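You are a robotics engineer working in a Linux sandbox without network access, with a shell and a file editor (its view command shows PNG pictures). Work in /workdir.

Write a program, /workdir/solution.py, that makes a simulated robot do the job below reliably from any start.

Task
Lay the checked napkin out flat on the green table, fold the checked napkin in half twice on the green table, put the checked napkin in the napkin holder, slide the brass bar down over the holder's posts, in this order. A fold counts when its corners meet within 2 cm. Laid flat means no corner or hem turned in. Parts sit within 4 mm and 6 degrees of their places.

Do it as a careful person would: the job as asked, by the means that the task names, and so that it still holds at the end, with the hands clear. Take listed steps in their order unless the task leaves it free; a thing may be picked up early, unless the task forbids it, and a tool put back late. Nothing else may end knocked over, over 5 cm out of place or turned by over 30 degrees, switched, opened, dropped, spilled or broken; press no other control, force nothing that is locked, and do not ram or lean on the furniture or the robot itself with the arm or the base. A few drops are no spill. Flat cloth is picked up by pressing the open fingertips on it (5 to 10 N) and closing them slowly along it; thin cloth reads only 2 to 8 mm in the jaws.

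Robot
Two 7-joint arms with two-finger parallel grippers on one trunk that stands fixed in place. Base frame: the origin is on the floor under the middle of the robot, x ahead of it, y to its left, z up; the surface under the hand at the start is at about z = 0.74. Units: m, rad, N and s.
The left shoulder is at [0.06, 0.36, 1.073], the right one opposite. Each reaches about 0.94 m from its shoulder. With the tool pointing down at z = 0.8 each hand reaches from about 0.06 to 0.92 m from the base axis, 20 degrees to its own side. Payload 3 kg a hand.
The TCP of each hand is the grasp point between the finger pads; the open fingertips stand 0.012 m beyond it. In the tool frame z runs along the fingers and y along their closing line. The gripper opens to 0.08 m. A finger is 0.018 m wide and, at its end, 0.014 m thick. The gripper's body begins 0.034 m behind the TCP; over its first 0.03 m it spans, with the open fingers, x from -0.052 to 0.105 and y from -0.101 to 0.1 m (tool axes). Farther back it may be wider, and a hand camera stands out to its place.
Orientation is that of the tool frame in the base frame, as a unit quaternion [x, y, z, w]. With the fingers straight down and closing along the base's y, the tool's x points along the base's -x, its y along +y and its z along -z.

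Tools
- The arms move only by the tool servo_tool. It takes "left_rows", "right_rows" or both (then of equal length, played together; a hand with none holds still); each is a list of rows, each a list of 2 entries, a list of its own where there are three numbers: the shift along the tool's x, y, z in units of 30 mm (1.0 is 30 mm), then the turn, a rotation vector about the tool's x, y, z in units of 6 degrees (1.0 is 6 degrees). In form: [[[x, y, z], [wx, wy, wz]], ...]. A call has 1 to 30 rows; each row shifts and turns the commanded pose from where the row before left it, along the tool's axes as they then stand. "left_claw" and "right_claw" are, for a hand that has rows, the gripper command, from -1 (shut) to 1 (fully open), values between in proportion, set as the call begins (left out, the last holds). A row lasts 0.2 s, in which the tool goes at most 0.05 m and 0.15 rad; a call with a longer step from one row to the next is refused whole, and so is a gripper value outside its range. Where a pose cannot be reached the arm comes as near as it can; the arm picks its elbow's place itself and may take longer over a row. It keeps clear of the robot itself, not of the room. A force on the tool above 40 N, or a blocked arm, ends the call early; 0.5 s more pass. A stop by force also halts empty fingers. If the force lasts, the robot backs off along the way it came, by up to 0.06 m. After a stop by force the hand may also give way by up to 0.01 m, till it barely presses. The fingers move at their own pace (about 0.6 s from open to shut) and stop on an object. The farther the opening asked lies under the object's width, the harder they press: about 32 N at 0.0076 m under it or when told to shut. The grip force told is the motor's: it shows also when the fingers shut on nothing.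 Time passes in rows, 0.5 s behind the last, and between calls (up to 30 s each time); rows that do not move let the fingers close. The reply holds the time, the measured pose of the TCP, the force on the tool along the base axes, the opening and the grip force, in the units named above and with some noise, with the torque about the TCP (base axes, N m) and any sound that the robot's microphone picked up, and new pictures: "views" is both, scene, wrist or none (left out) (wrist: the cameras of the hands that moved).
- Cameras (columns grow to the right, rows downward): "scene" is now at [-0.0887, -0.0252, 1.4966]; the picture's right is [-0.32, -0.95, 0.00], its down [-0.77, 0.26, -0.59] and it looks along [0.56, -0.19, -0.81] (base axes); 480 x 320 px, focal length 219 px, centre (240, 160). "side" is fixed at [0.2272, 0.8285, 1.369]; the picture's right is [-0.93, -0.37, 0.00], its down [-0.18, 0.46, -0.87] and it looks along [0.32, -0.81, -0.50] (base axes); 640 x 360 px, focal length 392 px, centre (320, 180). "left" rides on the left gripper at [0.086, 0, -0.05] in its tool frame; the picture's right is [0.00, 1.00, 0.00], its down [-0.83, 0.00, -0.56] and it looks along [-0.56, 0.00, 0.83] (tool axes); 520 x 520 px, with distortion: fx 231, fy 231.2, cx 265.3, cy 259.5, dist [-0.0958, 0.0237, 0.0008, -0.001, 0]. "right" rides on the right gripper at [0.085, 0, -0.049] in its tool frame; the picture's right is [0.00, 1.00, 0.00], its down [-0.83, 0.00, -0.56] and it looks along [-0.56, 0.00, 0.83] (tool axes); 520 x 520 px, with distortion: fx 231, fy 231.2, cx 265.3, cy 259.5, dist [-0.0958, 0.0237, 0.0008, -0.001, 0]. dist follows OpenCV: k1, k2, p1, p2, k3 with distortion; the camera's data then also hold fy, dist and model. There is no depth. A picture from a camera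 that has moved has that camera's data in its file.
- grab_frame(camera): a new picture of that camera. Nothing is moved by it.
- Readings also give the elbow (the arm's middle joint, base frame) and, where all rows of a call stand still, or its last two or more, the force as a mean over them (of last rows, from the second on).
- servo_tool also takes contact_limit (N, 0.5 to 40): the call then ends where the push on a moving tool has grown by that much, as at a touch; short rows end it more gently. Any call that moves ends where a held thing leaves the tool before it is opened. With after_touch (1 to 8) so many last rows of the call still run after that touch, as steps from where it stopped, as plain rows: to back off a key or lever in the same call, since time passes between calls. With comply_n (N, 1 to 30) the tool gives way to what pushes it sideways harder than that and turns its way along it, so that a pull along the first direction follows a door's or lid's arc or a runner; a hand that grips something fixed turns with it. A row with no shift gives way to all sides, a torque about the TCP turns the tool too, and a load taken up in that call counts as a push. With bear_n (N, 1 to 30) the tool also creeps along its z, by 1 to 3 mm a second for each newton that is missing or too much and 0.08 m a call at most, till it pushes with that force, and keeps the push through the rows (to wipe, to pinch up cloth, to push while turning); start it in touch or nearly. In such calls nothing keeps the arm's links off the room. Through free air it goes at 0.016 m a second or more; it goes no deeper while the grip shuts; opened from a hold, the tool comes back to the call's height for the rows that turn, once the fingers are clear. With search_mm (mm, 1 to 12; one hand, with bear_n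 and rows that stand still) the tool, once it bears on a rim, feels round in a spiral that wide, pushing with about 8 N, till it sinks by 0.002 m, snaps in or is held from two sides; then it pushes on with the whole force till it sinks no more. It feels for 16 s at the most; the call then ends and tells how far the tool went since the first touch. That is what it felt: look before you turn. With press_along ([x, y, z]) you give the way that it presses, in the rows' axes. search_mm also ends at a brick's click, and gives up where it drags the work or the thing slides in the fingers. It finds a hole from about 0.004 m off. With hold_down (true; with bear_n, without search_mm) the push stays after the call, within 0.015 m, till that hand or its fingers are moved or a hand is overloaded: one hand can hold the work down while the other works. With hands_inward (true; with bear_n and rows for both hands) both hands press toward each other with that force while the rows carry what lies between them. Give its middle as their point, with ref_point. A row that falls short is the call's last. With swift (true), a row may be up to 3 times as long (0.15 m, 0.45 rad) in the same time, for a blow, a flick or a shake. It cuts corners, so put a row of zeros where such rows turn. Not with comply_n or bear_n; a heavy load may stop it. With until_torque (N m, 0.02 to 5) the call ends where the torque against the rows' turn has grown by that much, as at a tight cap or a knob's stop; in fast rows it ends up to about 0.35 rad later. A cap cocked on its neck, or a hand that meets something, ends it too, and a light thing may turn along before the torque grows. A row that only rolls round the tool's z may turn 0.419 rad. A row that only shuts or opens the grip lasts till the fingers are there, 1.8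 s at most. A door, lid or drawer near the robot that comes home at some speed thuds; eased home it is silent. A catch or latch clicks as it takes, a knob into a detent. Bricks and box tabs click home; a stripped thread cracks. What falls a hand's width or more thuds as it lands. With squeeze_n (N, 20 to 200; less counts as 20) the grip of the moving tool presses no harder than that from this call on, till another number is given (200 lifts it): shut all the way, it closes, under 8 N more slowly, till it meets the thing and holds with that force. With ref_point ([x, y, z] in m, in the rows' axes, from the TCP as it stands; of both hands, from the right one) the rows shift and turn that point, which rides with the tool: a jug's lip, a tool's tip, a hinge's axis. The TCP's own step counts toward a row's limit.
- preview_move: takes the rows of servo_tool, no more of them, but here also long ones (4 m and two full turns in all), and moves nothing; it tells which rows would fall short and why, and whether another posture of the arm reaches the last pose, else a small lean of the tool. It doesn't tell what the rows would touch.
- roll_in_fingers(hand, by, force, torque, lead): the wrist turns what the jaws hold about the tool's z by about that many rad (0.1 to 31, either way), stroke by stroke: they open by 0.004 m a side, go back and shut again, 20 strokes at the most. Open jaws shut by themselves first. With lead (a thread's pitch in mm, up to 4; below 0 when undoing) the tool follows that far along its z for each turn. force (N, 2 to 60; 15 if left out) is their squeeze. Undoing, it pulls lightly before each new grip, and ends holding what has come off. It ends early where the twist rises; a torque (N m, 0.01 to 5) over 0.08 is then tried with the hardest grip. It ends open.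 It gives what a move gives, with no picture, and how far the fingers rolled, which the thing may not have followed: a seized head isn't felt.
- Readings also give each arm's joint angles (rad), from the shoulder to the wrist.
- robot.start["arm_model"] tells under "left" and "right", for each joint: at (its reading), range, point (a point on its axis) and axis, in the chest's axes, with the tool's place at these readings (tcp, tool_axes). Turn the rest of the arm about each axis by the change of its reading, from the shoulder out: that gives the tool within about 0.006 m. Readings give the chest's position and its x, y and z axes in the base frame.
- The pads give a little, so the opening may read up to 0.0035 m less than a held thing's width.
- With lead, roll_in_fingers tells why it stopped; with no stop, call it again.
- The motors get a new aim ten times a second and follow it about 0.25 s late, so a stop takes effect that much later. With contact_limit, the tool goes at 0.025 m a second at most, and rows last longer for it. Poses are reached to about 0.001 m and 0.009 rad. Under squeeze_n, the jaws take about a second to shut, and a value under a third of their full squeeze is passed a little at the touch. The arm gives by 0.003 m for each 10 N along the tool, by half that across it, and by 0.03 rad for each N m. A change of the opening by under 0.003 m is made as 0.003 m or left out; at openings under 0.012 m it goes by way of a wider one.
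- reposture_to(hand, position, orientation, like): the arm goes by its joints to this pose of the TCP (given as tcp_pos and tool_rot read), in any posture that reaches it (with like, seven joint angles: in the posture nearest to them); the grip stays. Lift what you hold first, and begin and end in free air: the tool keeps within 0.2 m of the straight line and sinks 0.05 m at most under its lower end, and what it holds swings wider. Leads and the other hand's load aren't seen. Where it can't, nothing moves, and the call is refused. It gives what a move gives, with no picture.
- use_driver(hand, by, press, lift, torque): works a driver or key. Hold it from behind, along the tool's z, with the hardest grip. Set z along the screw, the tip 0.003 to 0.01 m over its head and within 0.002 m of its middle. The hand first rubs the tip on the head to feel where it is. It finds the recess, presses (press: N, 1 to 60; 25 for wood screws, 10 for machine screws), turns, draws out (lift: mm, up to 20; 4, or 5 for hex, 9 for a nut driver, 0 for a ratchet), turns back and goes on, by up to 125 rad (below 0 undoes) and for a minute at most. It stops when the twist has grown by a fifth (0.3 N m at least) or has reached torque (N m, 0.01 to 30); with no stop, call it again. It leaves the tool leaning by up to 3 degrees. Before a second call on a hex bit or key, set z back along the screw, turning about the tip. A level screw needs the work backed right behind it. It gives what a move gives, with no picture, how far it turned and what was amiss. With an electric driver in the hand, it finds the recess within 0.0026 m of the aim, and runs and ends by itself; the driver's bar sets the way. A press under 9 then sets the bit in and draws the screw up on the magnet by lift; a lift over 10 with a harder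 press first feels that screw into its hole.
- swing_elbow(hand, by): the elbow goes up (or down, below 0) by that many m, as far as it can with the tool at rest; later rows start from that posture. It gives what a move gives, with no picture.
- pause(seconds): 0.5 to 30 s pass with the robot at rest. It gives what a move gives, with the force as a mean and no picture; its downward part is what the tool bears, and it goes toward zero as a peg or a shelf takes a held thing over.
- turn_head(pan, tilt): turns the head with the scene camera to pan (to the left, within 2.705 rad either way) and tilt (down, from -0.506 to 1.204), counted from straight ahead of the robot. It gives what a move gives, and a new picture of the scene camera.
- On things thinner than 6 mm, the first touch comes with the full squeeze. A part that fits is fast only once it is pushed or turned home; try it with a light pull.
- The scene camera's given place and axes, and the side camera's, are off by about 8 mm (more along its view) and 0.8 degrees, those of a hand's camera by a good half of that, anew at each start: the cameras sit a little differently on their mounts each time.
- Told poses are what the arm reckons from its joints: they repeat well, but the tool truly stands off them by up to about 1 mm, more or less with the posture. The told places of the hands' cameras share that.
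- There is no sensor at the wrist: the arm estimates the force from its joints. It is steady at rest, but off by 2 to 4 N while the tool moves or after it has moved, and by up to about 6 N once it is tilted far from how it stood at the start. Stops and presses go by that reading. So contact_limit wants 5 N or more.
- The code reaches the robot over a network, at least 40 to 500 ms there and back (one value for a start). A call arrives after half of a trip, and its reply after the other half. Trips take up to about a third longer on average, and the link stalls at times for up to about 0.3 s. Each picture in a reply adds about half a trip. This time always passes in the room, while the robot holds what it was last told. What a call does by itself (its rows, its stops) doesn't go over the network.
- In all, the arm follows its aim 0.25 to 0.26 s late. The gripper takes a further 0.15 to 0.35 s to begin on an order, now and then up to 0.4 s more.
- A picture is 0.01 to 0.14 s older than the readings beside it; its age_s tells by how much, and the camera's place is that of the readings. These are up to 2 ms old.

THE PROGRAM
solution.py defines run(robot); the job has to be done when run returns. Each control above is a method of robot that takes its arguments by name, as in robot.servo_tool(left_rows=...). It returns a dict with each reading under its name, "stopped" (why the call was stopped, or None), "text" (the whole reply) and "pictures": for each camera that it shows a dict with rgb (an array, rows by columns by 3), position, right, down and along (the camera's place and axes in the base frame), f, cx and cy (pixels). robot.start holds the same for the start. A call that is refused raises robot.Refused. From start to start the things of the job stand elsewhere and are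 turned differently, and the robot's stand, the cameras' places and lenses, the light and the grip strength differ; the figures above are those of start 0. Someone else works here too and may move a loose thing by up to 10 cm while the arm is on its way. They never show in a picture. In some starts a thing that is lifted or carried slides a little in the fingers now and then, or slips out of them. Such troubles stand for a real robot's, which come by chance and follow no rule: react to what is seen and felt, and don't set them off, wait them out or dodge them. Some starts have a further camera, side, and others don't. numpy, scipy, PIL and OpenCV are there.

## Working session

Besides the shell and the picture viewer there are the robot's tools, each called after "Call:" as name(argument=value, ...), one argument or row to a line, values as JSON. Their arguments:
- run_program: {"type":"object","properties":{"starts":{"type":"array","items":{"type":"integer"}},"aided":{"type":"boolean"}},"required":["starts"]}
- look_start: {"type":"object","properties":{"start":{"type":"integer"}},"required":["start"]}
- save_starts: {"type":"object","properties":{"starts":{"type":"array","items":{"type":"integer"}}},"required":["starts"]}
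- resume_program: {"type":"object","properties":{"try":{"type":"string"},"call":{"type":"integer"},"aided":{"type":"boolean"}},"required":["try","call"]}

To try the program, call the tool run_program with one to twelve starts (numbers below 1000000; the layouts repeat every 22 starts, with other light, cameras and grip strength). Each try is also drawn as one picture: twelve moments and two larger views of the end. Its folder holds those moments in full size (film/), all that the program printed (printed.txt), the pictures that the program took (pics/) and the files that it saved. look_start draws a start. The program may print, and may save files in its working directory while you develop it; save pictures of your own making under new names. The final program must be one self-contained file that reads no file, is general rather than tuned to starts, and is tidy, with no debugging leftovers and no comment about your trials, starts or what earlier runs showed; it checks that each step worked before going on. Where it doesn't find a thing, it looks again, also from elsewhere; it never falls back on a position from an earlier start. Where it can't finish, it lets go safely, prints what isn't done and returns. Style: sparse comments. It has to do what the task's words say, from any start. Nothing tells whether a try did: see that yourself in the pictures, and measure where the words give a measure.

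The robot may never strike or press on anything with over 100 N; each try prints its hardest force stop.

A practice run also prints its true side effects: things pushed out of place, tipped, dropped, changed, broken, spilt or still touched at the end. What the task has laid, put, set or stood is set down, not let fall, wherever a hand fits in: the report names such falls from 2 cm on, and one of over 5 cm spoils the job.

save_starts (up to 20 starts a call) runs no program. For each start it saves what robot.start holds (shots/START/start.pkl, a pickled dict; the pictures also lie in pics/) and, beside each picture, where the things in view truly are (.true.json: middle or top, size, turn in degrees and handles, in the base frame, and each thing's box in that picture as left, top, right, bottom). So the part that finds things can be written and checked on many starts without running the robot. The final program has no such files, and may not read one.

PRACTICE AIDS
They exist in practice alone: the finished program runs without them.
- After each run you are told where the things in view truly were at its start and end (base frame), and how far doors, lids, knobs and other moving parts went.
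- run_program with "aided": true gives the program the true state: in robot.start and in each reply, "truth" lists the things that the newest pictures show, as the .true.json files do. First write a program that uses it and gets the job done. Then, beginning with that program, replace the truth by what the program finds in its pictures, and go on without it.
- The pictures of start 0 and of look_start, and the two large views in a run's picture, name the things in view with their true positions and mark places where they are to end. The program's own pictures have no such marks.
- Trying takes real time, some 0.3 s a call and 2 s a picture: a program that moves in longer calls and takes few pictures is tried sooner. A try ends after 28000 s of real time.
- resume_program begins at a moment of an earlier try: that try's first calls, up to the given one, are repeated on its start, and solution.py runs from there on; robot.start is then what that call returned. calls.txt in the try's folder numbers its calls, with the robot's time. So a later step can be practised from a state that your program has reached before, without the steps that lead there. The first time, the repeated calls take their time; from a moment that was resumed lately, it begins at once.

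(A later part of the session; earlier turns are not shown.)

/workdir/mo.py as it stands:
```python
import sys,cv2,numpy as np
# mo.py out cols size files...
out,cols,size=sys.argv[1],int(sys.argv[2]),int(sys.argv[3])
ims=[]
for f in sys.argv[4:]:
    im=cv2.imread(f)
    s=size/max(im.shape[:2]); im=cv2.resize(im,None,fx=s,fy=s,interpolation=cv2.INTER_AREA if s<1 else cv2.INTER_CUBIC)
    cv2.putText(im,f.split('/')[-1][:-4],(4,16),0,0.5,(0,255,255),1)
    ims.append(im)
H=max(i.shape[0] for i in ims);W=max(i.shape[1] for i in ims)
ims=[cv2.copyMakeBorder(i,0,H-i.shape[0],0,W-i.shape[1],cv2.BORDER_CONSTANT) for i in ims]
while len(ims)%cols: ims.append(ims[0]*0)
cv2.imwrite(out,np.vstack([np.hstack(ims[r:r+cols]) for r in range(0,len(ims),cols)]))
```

View /workdir/v/a.png

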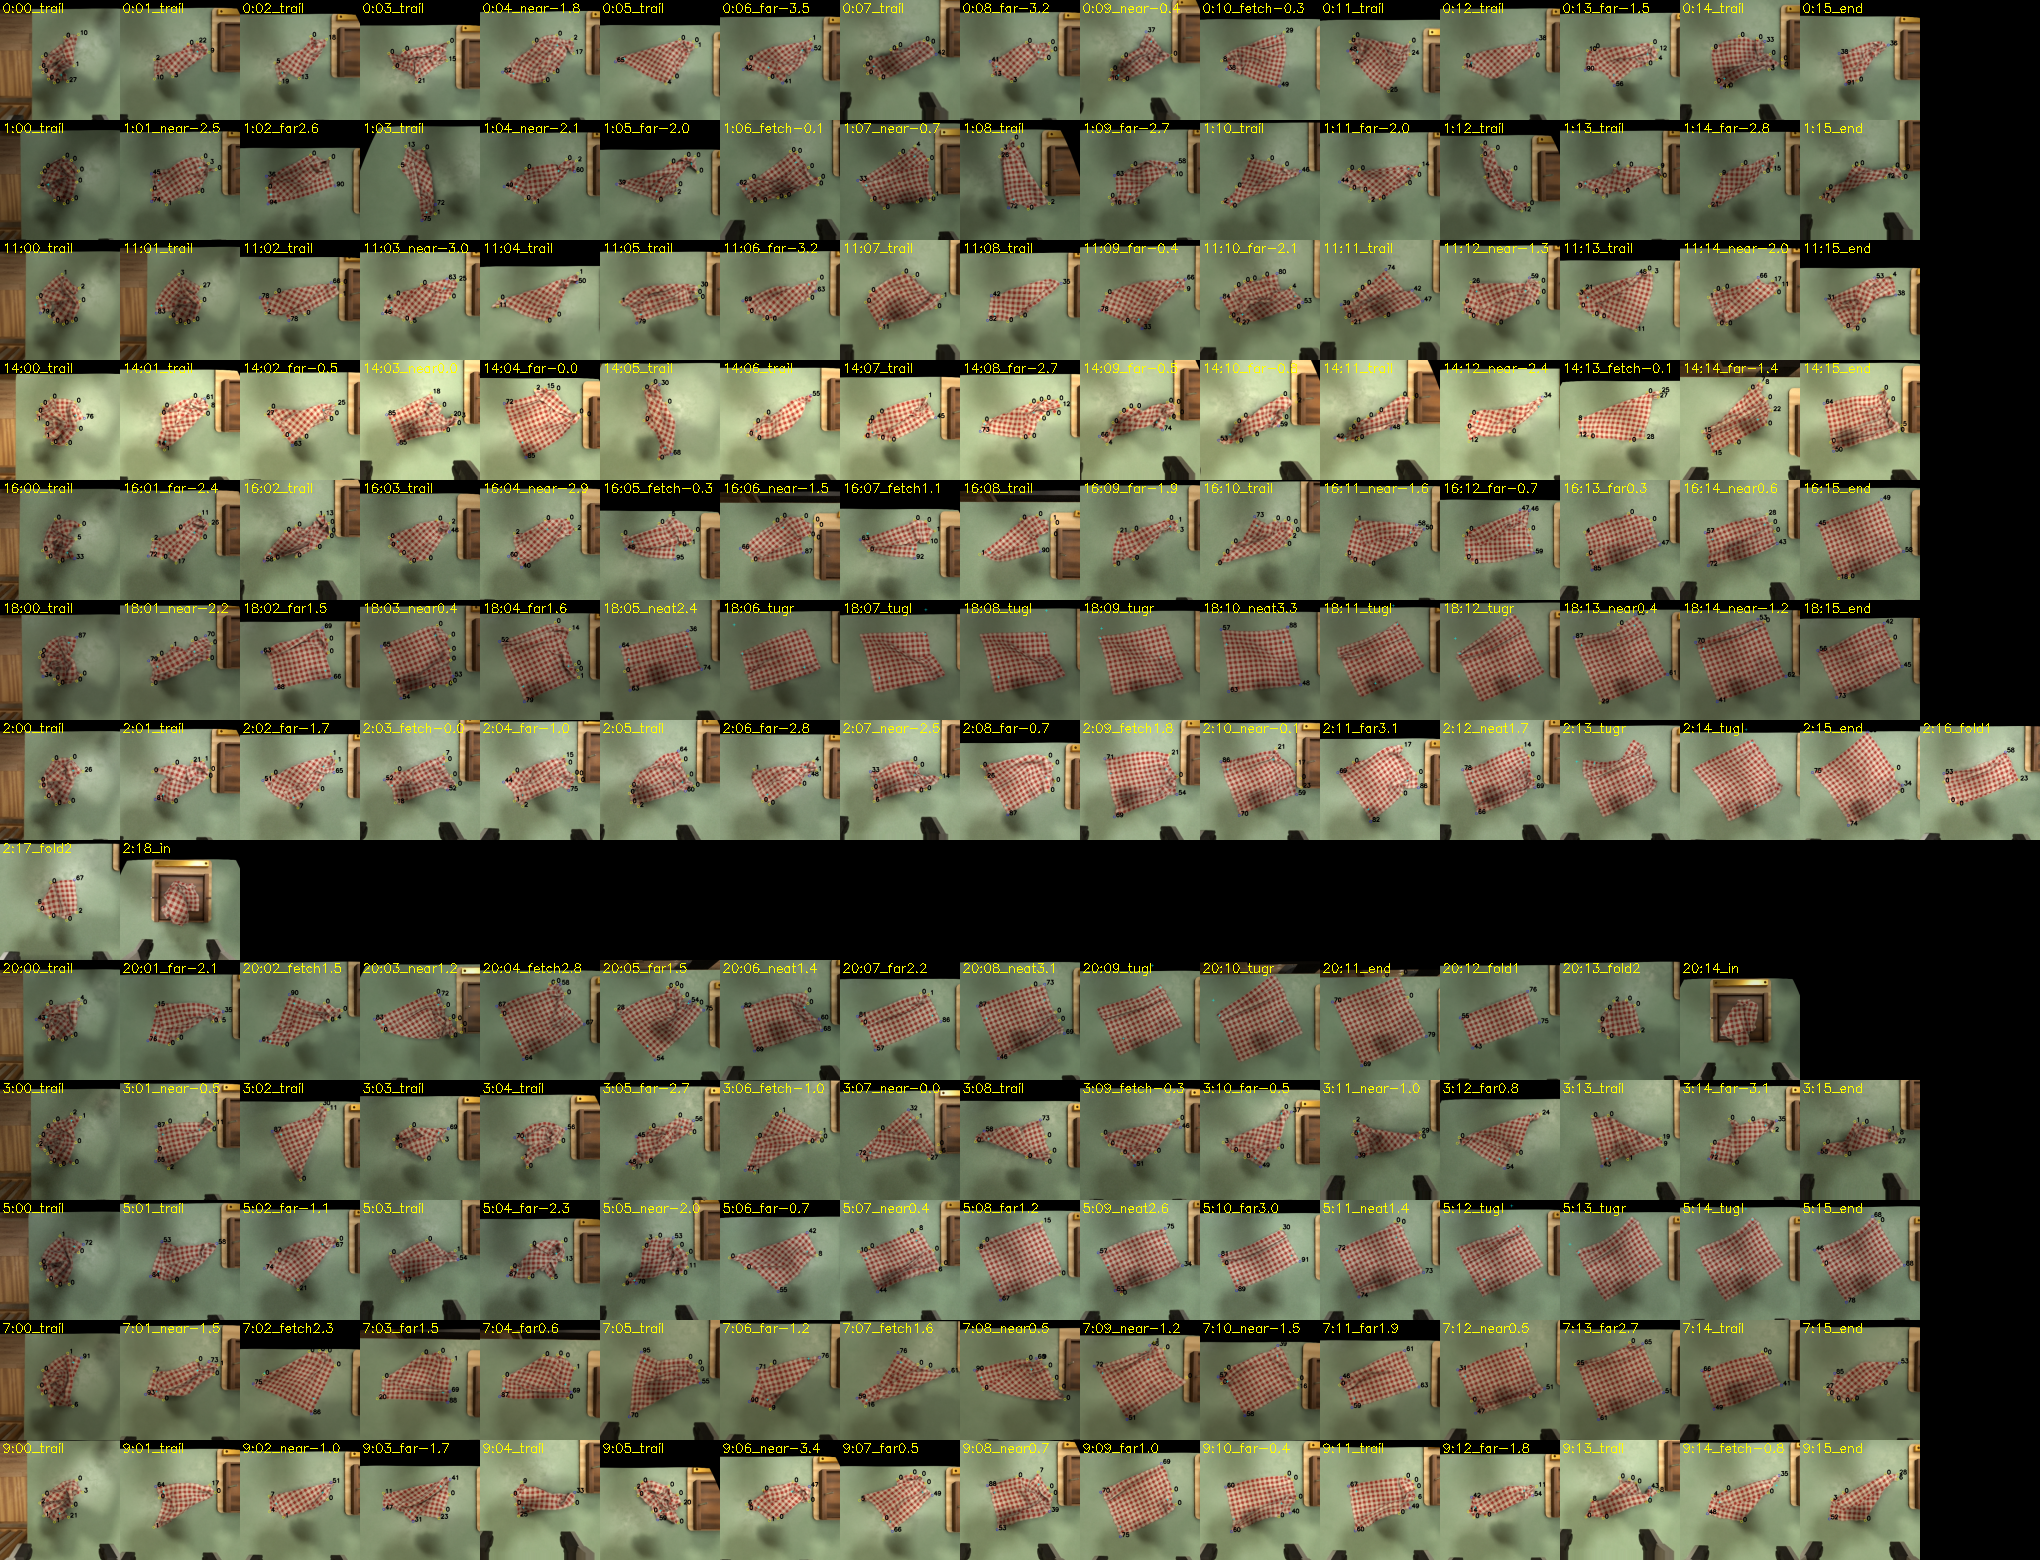

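```bash
cd /workdir; grep -h -B2 -A1 -E "!!.*row (1[0-9]|2[0-9]) \(left hand\): the force" runs/021*/log.txt | sed 's/(the readings.*stop)//; s/| r .*//' | cut -c1-200; grep -h -B1 -A1 -E "held thing left" runs/021*/log.txt | cut -c1-190 | head -20;  python3 t10.py 021 | cut -c1-120
```

```text
flat? [0.221 0.318 0.283 0.345] [0.376 0.45 ] 0.7780165289256197
   tug left [ 0.388 -0.31 ] [ 0.595 -0.527] [-0.117  0.003]
   !! 140 servo_tool 325.5 stopped in row 11 (left hand): the force on the tool passed its limit at 40 N ; the commanded pose is now the measured one
drawn t326 | l [ 0.312 -0.305  0.754] Fz0.6 g0.0034 0.1 q3,7=0.1,0.3 
--
flat? [0.229 0.316 0.284 0.344] [0.377 0.452] 0.7802685950413222
   tug left [ 0.386 -0.312] [ 0.591 -0.531] [-0.11   0.009]
   !! 154 servo_tool 356.6 stopped in row 10 (left hand): the force on the tool passed its limit at 40 N ; the commanded pose is now the measured one
drawn t357 | l [ 0.313 -0.302  0.754] Fz-0.1 g0.0029 0.1 q3,7=0.1,0.3 
--
flat? [0.245 0.317 0.254 0.341] [0.4   0.425] 0.7881404958677686
   tug left [ 0.327 -0.313] [ 0.609 -0.417] [-0.086 -0.019]
   !! 206 servo_tool 459.8 stopped in row 10 (left hand): the force on the tool passed its limit at 40 N  (hand on the robot's body); the commanded pose is now the measured one
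drawn t460 | l [ 0.259 -0.325  0.755] Fz-1.6 g0.0036 0.4 q3,7=0.1,0.3 
--
flat? [0.222 0.326 0.24  0.334] [0.391 0.414] 0.7145247933884297
   tug left [ 0.342 -0.331] [ 0.586 -0.505] [-0.103 -0.036]
   !! 188 servo_tool 447.7 stopped in row 12 (left hand): the force on the tool passed its limit at 43 N  (hand on the robot's body); the commanded pose is now the measured one
drawn t448 | l [ 0.258 -0.356  0.755] Fz2.0 g0.003 0.0 q3,7=0.1,0.3 
--
   span 0.208 -> 0.242 [ 4.1 -2.7  0.5] [ 0.8  1.2 -0.5]
hang t273 | l [ 0.27  -0.399  1.105] Fz-1.1 g0.0027 6.4 q3,7=0.5,0.2 
   !! 122 servo_tool 278.3 stopped in row 22 (left hand): the force on the tool passed its limit at 40 N ; the commanded pose is now the measured one
laid t278 | l [ 0.566 -0.287  0.766] Fz-0.3 g0.0027 6.3 q3,7=0.4,-0.2 
--
flat? [0.228 0.32  0.265 0.325] [0.387 0.424] 0.7454132231404957
   tug left [ 0.323 -0.36 ] [ 0.575 -0.523] [-0.098 -0.033]
   !! 257 servo_tool 536.7 stopped in row 11 (left hand): the force on the tool passed its limit at 46 N  (hand on the robot's body); the commanded pose is now the measured one
drawn t537 | l [ 0.251 -0.384  0.756] Fz-0.3 g0.0048 0.0 q3,7=0.2,0.3 
up t108 | l [ 0.468 -0.302  1.103] Fz0.1 g0.0025 3.6 q3,7=0.3,-0.1 | r [ 0.567 -0.572  1.103] Fz-0.1 g0.0025 24.1 q3,7=0.2,-2.4
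   !! 46 servo_tool 110.3 stopped in row 7 (left hand): the held thing left the tool; the commanded pose is now the measured one
taut t110 | l [ 0.469 -0.301  1.104] Fz-0.3 g0.0 19.0 q3,7=0.3,-0.1 | r [ 0.586 -0.626  1.104] Fz0.3 g0.0025 23.7 q3,7=0.2,-2.4
--
up t292 | l [ 0.467 -0.3    1.103] Fz0.2 g0.0039 24.3 q3,7=0.4,-3.1 | r [ 0.561 -0.561  1.104] Fz-0.4 g0.0053 4.9 q3,7=-0.1,-2.4
   !! 121 servo_tool 294.4 stopped in row 5 (right hand): the held thing left the tool; the commanded pose is now the measured one
taut t294 | l [ 0.467 -0.3    1.104] Fz0.4 g0.0022 24.2 q3,7=0.4,-3.1 | r [ 0.577 -0.605  1.103] Fz0.2 g0.0 18.4 q3,7=-0.1,-2.5
--
up t444 | l [ 0.467 -0.303  1.104] Fz-1.3 g0.0028 24.1 q3,7=0.7,-3.0 | r [ 0.544 -0.511  1.104] Fz0.1 g0.009 21.8 q3,7=0.2,-2.4
   !! 190 servo_tool 447.6 stopped in row 8 (right hand): the held thing left the tool; the commanded pose is now the measured one
taut t448 | l [ 0.467 -0.303  1.104] Fz0.8 g0.0028 24.2 q3,7=0.7,-3.0 | r [ 0.57  -0.581  1.103] Fz0.3 g0.0003 0.1 q3,7=0.1,-2.5
--
up t207 | l [ 0.493 -0.252  1.104] Fz0.7 g0.0026 7.8 q3,7=0.7,-3.0 | r [ 0.584 -0.5    1.104] Fz0.3 g0.002 44.0 q3,7=0.4,-2.3
   !! 84 servo_tool 212.0 stopped in row 12 (left hand): the held thing left the tool; the commanded pose is now the measured one
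taut t212 | l [ 0.493 -0.252  1.104] Fz1.8 g0.0 33.8 q3,7=0.7,-3.0 | r [ 0.622 -0.603  1.103] Fz-0.2 g0.002 43.9 q3,7=0.3,-2.3
16  near0.6   0.83 0.86 NL NR FR FL off [32 28 13 12] z [-1  0  2  0] sides [326 271 329 260]
18  near0.4   0.74 0.81 NL NR FR FL off [43  5  8 34] z [ 0  0 11 19] sides [277 304 279 280]
18  tugr      0.72 0.78 NL NR FR FL off [11  3 24 24] z [11  0  0  0] sides [317 284 343 224]
18  tugl      0.72 0.78 NL NR FR FL off [10  2 25 26] z [7 0 0 0] sides [317 285 345 227]
18  tugl      0.78 0.86 NL NR FR FL off [ 9  1 25 28] z [8 0 0 0] sides [322 285 344 272]
18  tugr      0.79 0.87 NL NR FR FL off [ 9  3 24 25] z [7 0 0 0] sides [314 295 337 275]
18  neat3.3   0.72 0.79 NL NR FR FL off [11  7 10  7] z [10 13 10  0] sides [316 254 342 247]
18  tugl      0.85 0.93 NL NR FR FL off [10  3  9  6] z [ 7  3 10  0] sides [329 255 341 313]
18  tugr      0.91 1.00 NL NR FR FL off [10  4  9  7] z [ 7  2 10  0] sides [312 330 342 317]
18  near0.4   0.89 0.97 NL NR FR FL off [29  4  8  7] z [ 3  0 10  1] sides [343 288 340 283]
skip 021_start2 1 19
skip 021_start20 1 15
5   near0.4   0.84 0.86 NL NR FR FL off [35 25  5 15] z [ 2  0 19 -1] sides [325 273 312 254]
5   far3.0    0.78 0.79 NL NR FR FL off [10 13 27 23] z [12  0  0  8] sides [320 246 325 257]
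5   neat1.4   0.74 0.74 NL NR FR FL off [20 13  5  8] z [0 0 3 0] sides [318 266 323 230]
5   tugl      0.8 0.81 NL NR FR FL off [17 19  6  7] z [0 1 2 0] sides [318 275 327 269]
5   tugr      0.83 0.83 NL NR FR FL off [18 10  7  6] z [0 0 2 0] sides [316 285 325 269]
5   tugl      0.83 0.83 NL NR FR FL off [18 10  7  6] z [0 0 2 0] sides [317 285 325 268]
7   near0.5   0.72 0.76 NL NR FR FL off [33 32  4 16] z [ 0  0  0 15] sides [309 292 339 240]
7   far1.9    0.73 0.75 NL NR FR FL off [10  4  6  4] z [13  0  0  0] sides [323 232 321 231]
7   near0.5   0.81 0.85 NL NR FR FL off [48 10  4  5] z [11  0  5  0] sides [334 282 329 252]
```

```bash
cd /workdir; f=""; for x in 5:9 20:6 18:5 20:8; do s=${x%:*}; k=${x#*:}; for h in l r; do for t in bear t2 down free; do f="$f $(ls runs/021_start$s/s*_${k}${h}_$t.png | head -1)"; done; done; done; python3 mo.py v/b.png 8 230 $f runs/021_start5/d{08,09,10}* runs/021_start20/d{06,07,08,09,10}*
```

```text
ls: cannot access 'runs/021_start18/s*_5l_t2.png': No such file or directory
ls: cannot access 'runs/021_start18/s*_5r_t2.png': No such file or directory
```

View /workdir/v/b.png

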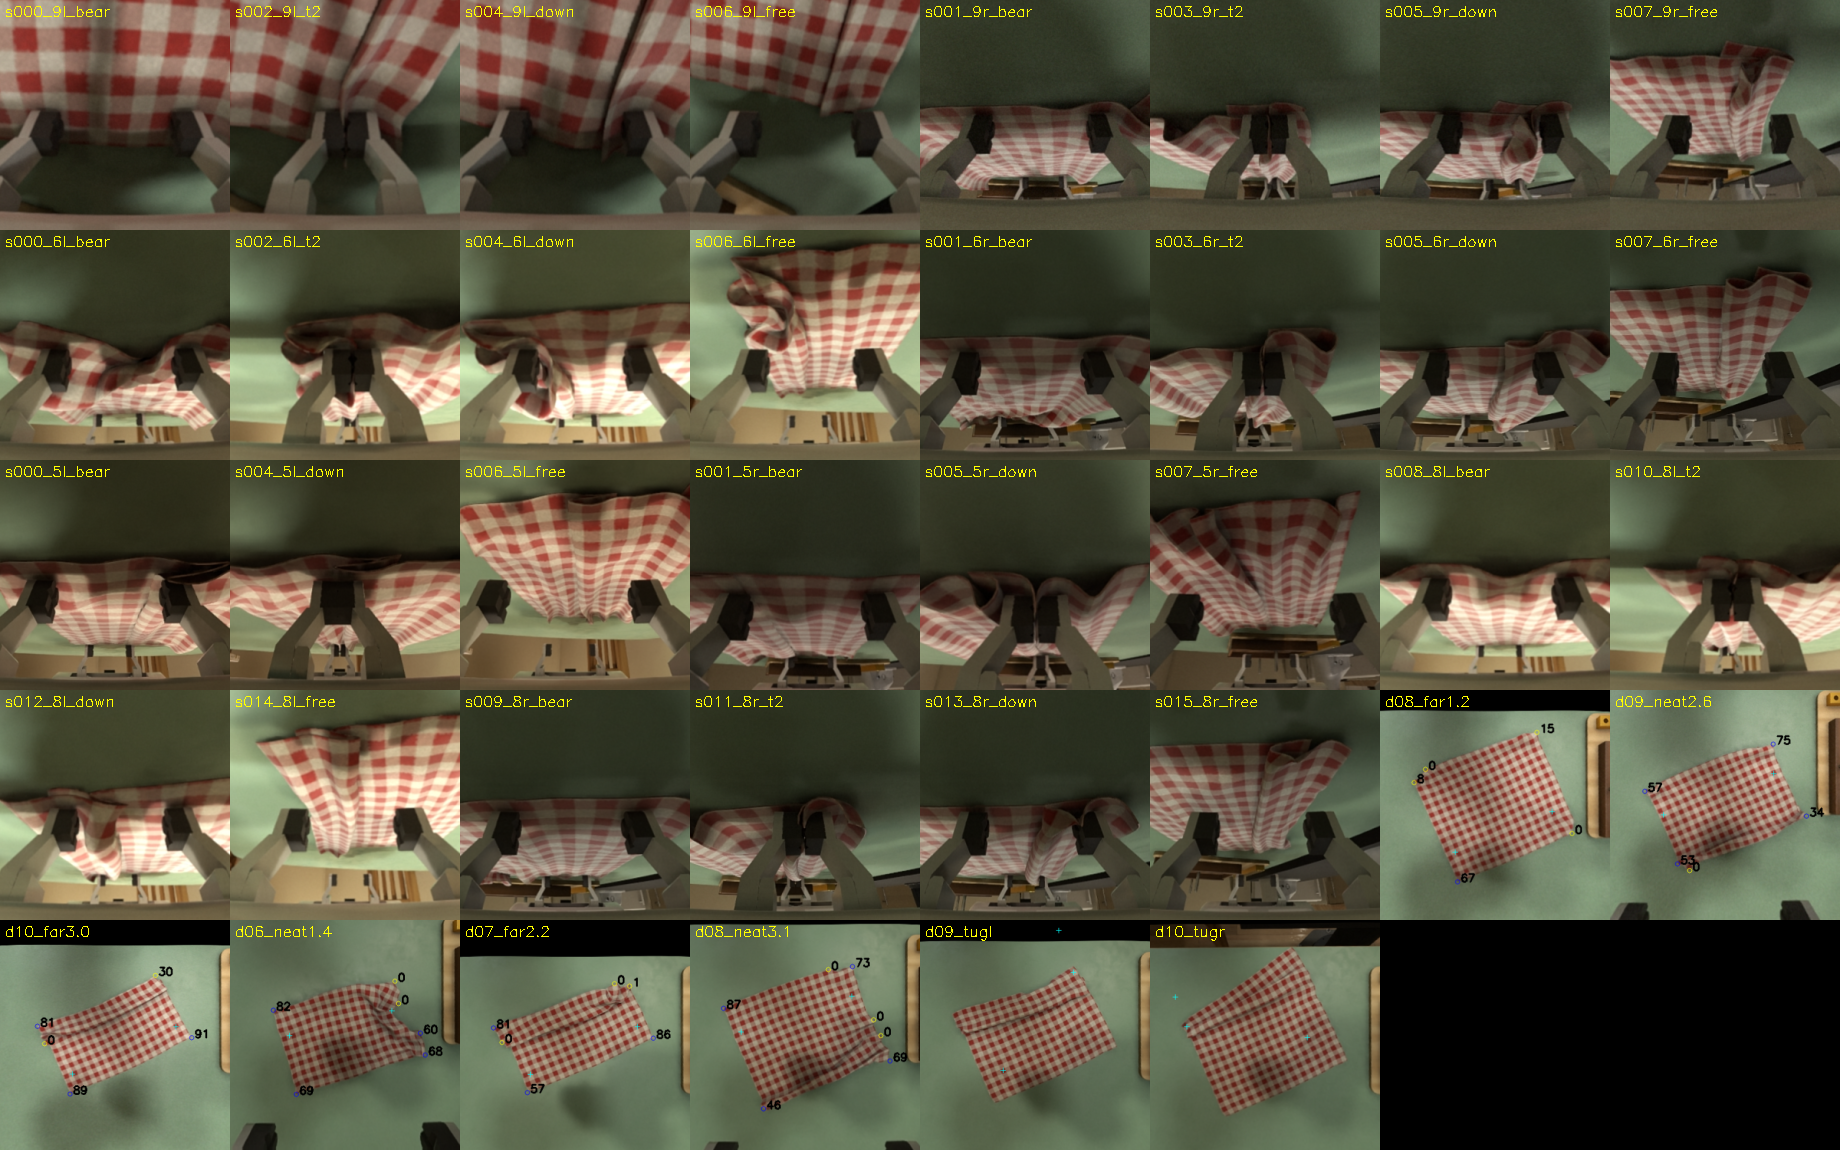

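```bash
cd /workdir && ls && wc -l src/*.py && cat src/base.py src/hands.py
```

```text
__pycache__
dev.py
ed.py
fake.py
feat.pkl
mk.sh
mo.py
mont.py
pics
pin.py
rep.sh
runs
seq.py
sheet.py
shots
solution.py
src
src_011
src_016
start0
sum.py
surv.pkl
t1.py
t10.py
t2.py
t3.py
t4.py
t5.py
t6.py
t7.py
t8.py
t9.py
v
  150 src/base.py
   25 src/bench.py
   21 src/e1.py
   38 src/e10.py
   31 src/e11.py
   27 src/e2.py
   44 src/e3.py
   36 src/e4.py
    2 src/e5.py
   11 src/e6.py
   24 src/e7.py
   15 src/e8.py
   11 src/e9.py
   43 src/hands.py
  470 src/job.py
  104 src/shape.py
  110 src/vis.py
   46 src/xlib.py
 1208 total
import numpy as np
import cv2
from scipy import ndimage, optimize
from scipy.spatial.transform import Rotation as Rot

HANDS = ("left", "right")
SHOULDER = {"left": np.array([0.06, 0.36]), "right": np.array([0.06, -0.36])}
WRIST_MIDDLE = {"left": -45.0, "right": 45.0}
DOWN = Rot.from_quat([0, 1, 0, 0])
UP = np.array([0, 0, 1.0])


def unit(v):
    return np.asarray(v, float) / max(np.linalg.norm(v), 1e-9)


def norm(v):
    return float(np.linalg.norm(v))


def heading(v):
    return float(np.degrees(np.arctan2(v[1], v[0])))


def towards(degrees):
    return np.array([np.cos(np.radians(degrees)), np.sin(np.radians(degrees))])


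def wrap(degrees, period=360):
    return (degrees + period / 2) % period - period / 2


def xyz(xy, z):
    return np.array([xy[0], xy[1], z], float)


def tool(yaw=0.0, lean=(0, 0)):
    """Fingers down and turned by yaw, then their tips leant along the level vector lean (degrees)."""
    return Rot.from_rotvec([lean[1], -lean[0], 0], degrees=True) * Rot.from_euler("z", yaw, degrees=True) * DOWN


def yaw_lean(rot):
    z = rot.apply(UP)
    lean = unit(z[:2]) * np.degrees(np.arccos(np.clip(-z[2], -1, 1)))
    upright = Rot.from_rotvec([-lean[1], lean[0], 0], degrees=True) * rot
    return heading(-upright.apply([1, 0, 0])), lean


def wrist_yaw(hand, xy, yaw):
    """The value of yaw, modulo 360, that lies within the last joint's travel at this place."""
    middle = heading(xy[:2] - SHOULDER[hand]) + WRIST_MIDDLE[hand]
    return middle + wrap(yaw - middle)


class Bot:
    def __init__(self, robot):
        self.robot = robot
        self.s = dict(robot.start)
        self.mount = {hand: np.zeros(3) for hand in HANDS}

    def call(self, name, **args):
        reply = getattr(self.robot, name)(**args)
        self.s.update(reply)
        return reply

    def pos(self, hand):
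        return np.array(self.s[hand + "_tcp_pos"], float)

    def rot(self, hand):
        return Rot.from_quat(self.s[hand + "_tool_rot"])

    def gap(self, hand):
        return self.s[hand + "_finger_gap"]

    def force(self, hand):
        return np.array(self.s[hand + "_contact_force"], float)

    def rows(self, hand, poses, scale=1):
        p, r = self.pos(hand), self.rot(hand)
        rows = []
        for q, s in poses:
            shift, turn = r.inv().apply(q - p), (r.inv() * s).as_rotvec()
            shift *= min(1, 0.0495 * scale / max(norm(shift), 1e-9))
            turn *= min(1, 0.148 * scale / max(norm(turn), 1e-9))
            rows.append([(shift / 0.03).tolist(), (turn / np.radians(6)).tolist()])
            p, r = p + r.apply(shift), r * Rot.from_rotvec(turn)
        return rows

    def paths(self, goals, step, turn):
        """Poses, equally many for each hand, through its list of (position, rotation), where None keeps what was."""
        legs = {}
        for hand, way in goals.items():
            p, r = self.pos(hand), self.rot(hand)
            legs[hand] = []
            for q, s in way if isinstance(way, list) else [way]:
                q, s = p if q is None else np.array(q, float), r if s is None else s
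                (yaw0, lean0), (yaw1, lean1) = yaw_lean(r), yaw_lean(s)
                spin = wrist_yaw(hand, q, yaw1) - wrist_yaw(hand, p, yaw0)
                legs[hand].append((np.r_[p, yaw0, lean0], np.r_[q - p, spin, lean1 - lean0]))
                p, r = q, s
        paths = {hand: [] for hand in goals}
        for leg in zip(*legs.values()):
            n = int(np.ceil(max(max(norm(d[:3]) / step, norm(d[3:]) / turn, 1) for _, d in leg)))
            for hand, (a, d) in zip(goals, leg):
                paths[hand] += [(v[:3], tool(v[3], v[4:])) for v in a + np.outer(np.arange(1, n + 1) / n, d)]
        return paths

    def move(self, goals, step=0.045, turn=8.0, **args):
        """Tells whether all hands arrived."""
        paths = self.paths(goals, step, turn)
        for i in range(0, max(map(len, paths.values())), 30):
            reply = self.call("servo_tool", **{h + "_rows": self.rows(h, p[i:i + 30]) for h, p in paths.items()}, **args)
            if reply["stopped"] or any(norm(self.pos(h) - p[i:i + 30][-1][0]) > 0.015 for h, p in paths.items()):
                return False
        return True

    def can(self, goals):
        """Tells, without moving, whether all hands would arrive."""
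        rows = {hand + "_rows": self.rows(hand, path[:30], 20) for hand, path in self.paths(goals, 0.15, 30).items()}
        try:
            reply = self.robot.preview_move(**rows)
        except self.robot.Refused:
            return False
        if "fall short" in reply["text"]: log('   PREVIEW', reply["text"][:200])
        return "fall short" not in reply["text"]

    def reposture(self, hand, p, rot):
        """Goes to this pose by the joints, with the elbow up."""
        out, sense = heading(p[:2] - SHOULDER[hand]), 1 if hand == "right" else -1
        like = np.radians([sense * out, 0, 0, 115, 0, 65, sense * (out - wrist_yaw(hand, p, yaw_lean(rot)[0]))])
        try:
            self.call("reposture_to", hand=hand, position=list(p), orientation=rot.as_quat().tolist(), like=like.tolist())
        except self.robot.Refused:
            return False
        return True

    def still(self, hands, n=1, **args):
        return self.call("servo_tool", **{h + "_rows": [[[0, 0, 0], [0, 0, 0]]] * n for h in hands}, **args)

    def view(self, camera):
        pic = self.call("grab_frame", camera=camera)["pictures"][camera]
        if camera in HANDS:
            view = View(pic, self.pos(camera), self.rot(camera), self.gap(camera))
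            view.p += self.rot(camera).apply(self.mount[camera])
            return view
        return View(pic)


def claws(hands, opening):
    return {hand + "_claw": float(np.clip(opening / 0.04 - 1, -1, 1)) for hand in hands}


def reach_lean(hand, p):
    """How far the fingers must lean outward (or, below 0, inward) for the wrist to stay within the arm's span."""
    r = norm(p[:2] - SHOULDER[hand])
    for degrees in sorted(range(-30, 51), key=abs):
        s, c = np.sin(np.radians(degrees)), np.cos(np.radians(degrees))
        if 0.245 < np.hypot(r - 0.207 * s - 0.088 * c, p[2] + 0.207 * c - 0.088 * s - 1.073) < 0.688:
            return degrees
    return None


def comfortable(hand, p, yaw):
    """The yaw nearest to this one that leaves the last joint some room at p."""
    middle = heading(p[:2] - SHOULDER[hand]) + WRIST_MIDDLE[hand]
    return middle + float(np.clip(wrap(yaw - middle), -138, 138))


def either_way(hand, p, closing):
    """Of the two yaws that close the jaws along this heading, the one that is easier on the wrist."""
    middle = heading(p[:2] - SHOULDER[hand]) + WRIST_MIDDLE[hand]
    return middle + wrap(closing - 90 - middle, 180)


def stance(hand, p, yaw, partner=None):
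    """The rotation at p with this yaw, leaning about the closing line for reach, and toward a partner hand's place."""
    out = unit(p[:2] - SHOULDER[hand])
    lean = reach_lean(hand, p)
    lean = 45 if lean is None else lean
    share = out @ towards(yaw)
    if abs(share) < 0.6 and lean:
        return tool(yaw, out * lean)
    lean = np.clip(lean / share, -45, 45) if lean else 0
    if partner is not None:
        sense = np.sign((partner[:2] - p[:2]) @ towards(yaw))
        lean = lean if sense * lean < 0 else sense * max(sense * lean, 14)
    return tool(yaw, towards(yaw) * lean)


def tip_at(xy, z, rot):
    """The TCP's place when the middle of the fingertips' lowest edge is at this place."""
    along, side = rot.apply(UP), rot.apply([1, 0, 0])
    return xyz(xy, z) - 0.012 * along + UP * 0.009 * abs(side[2])
```

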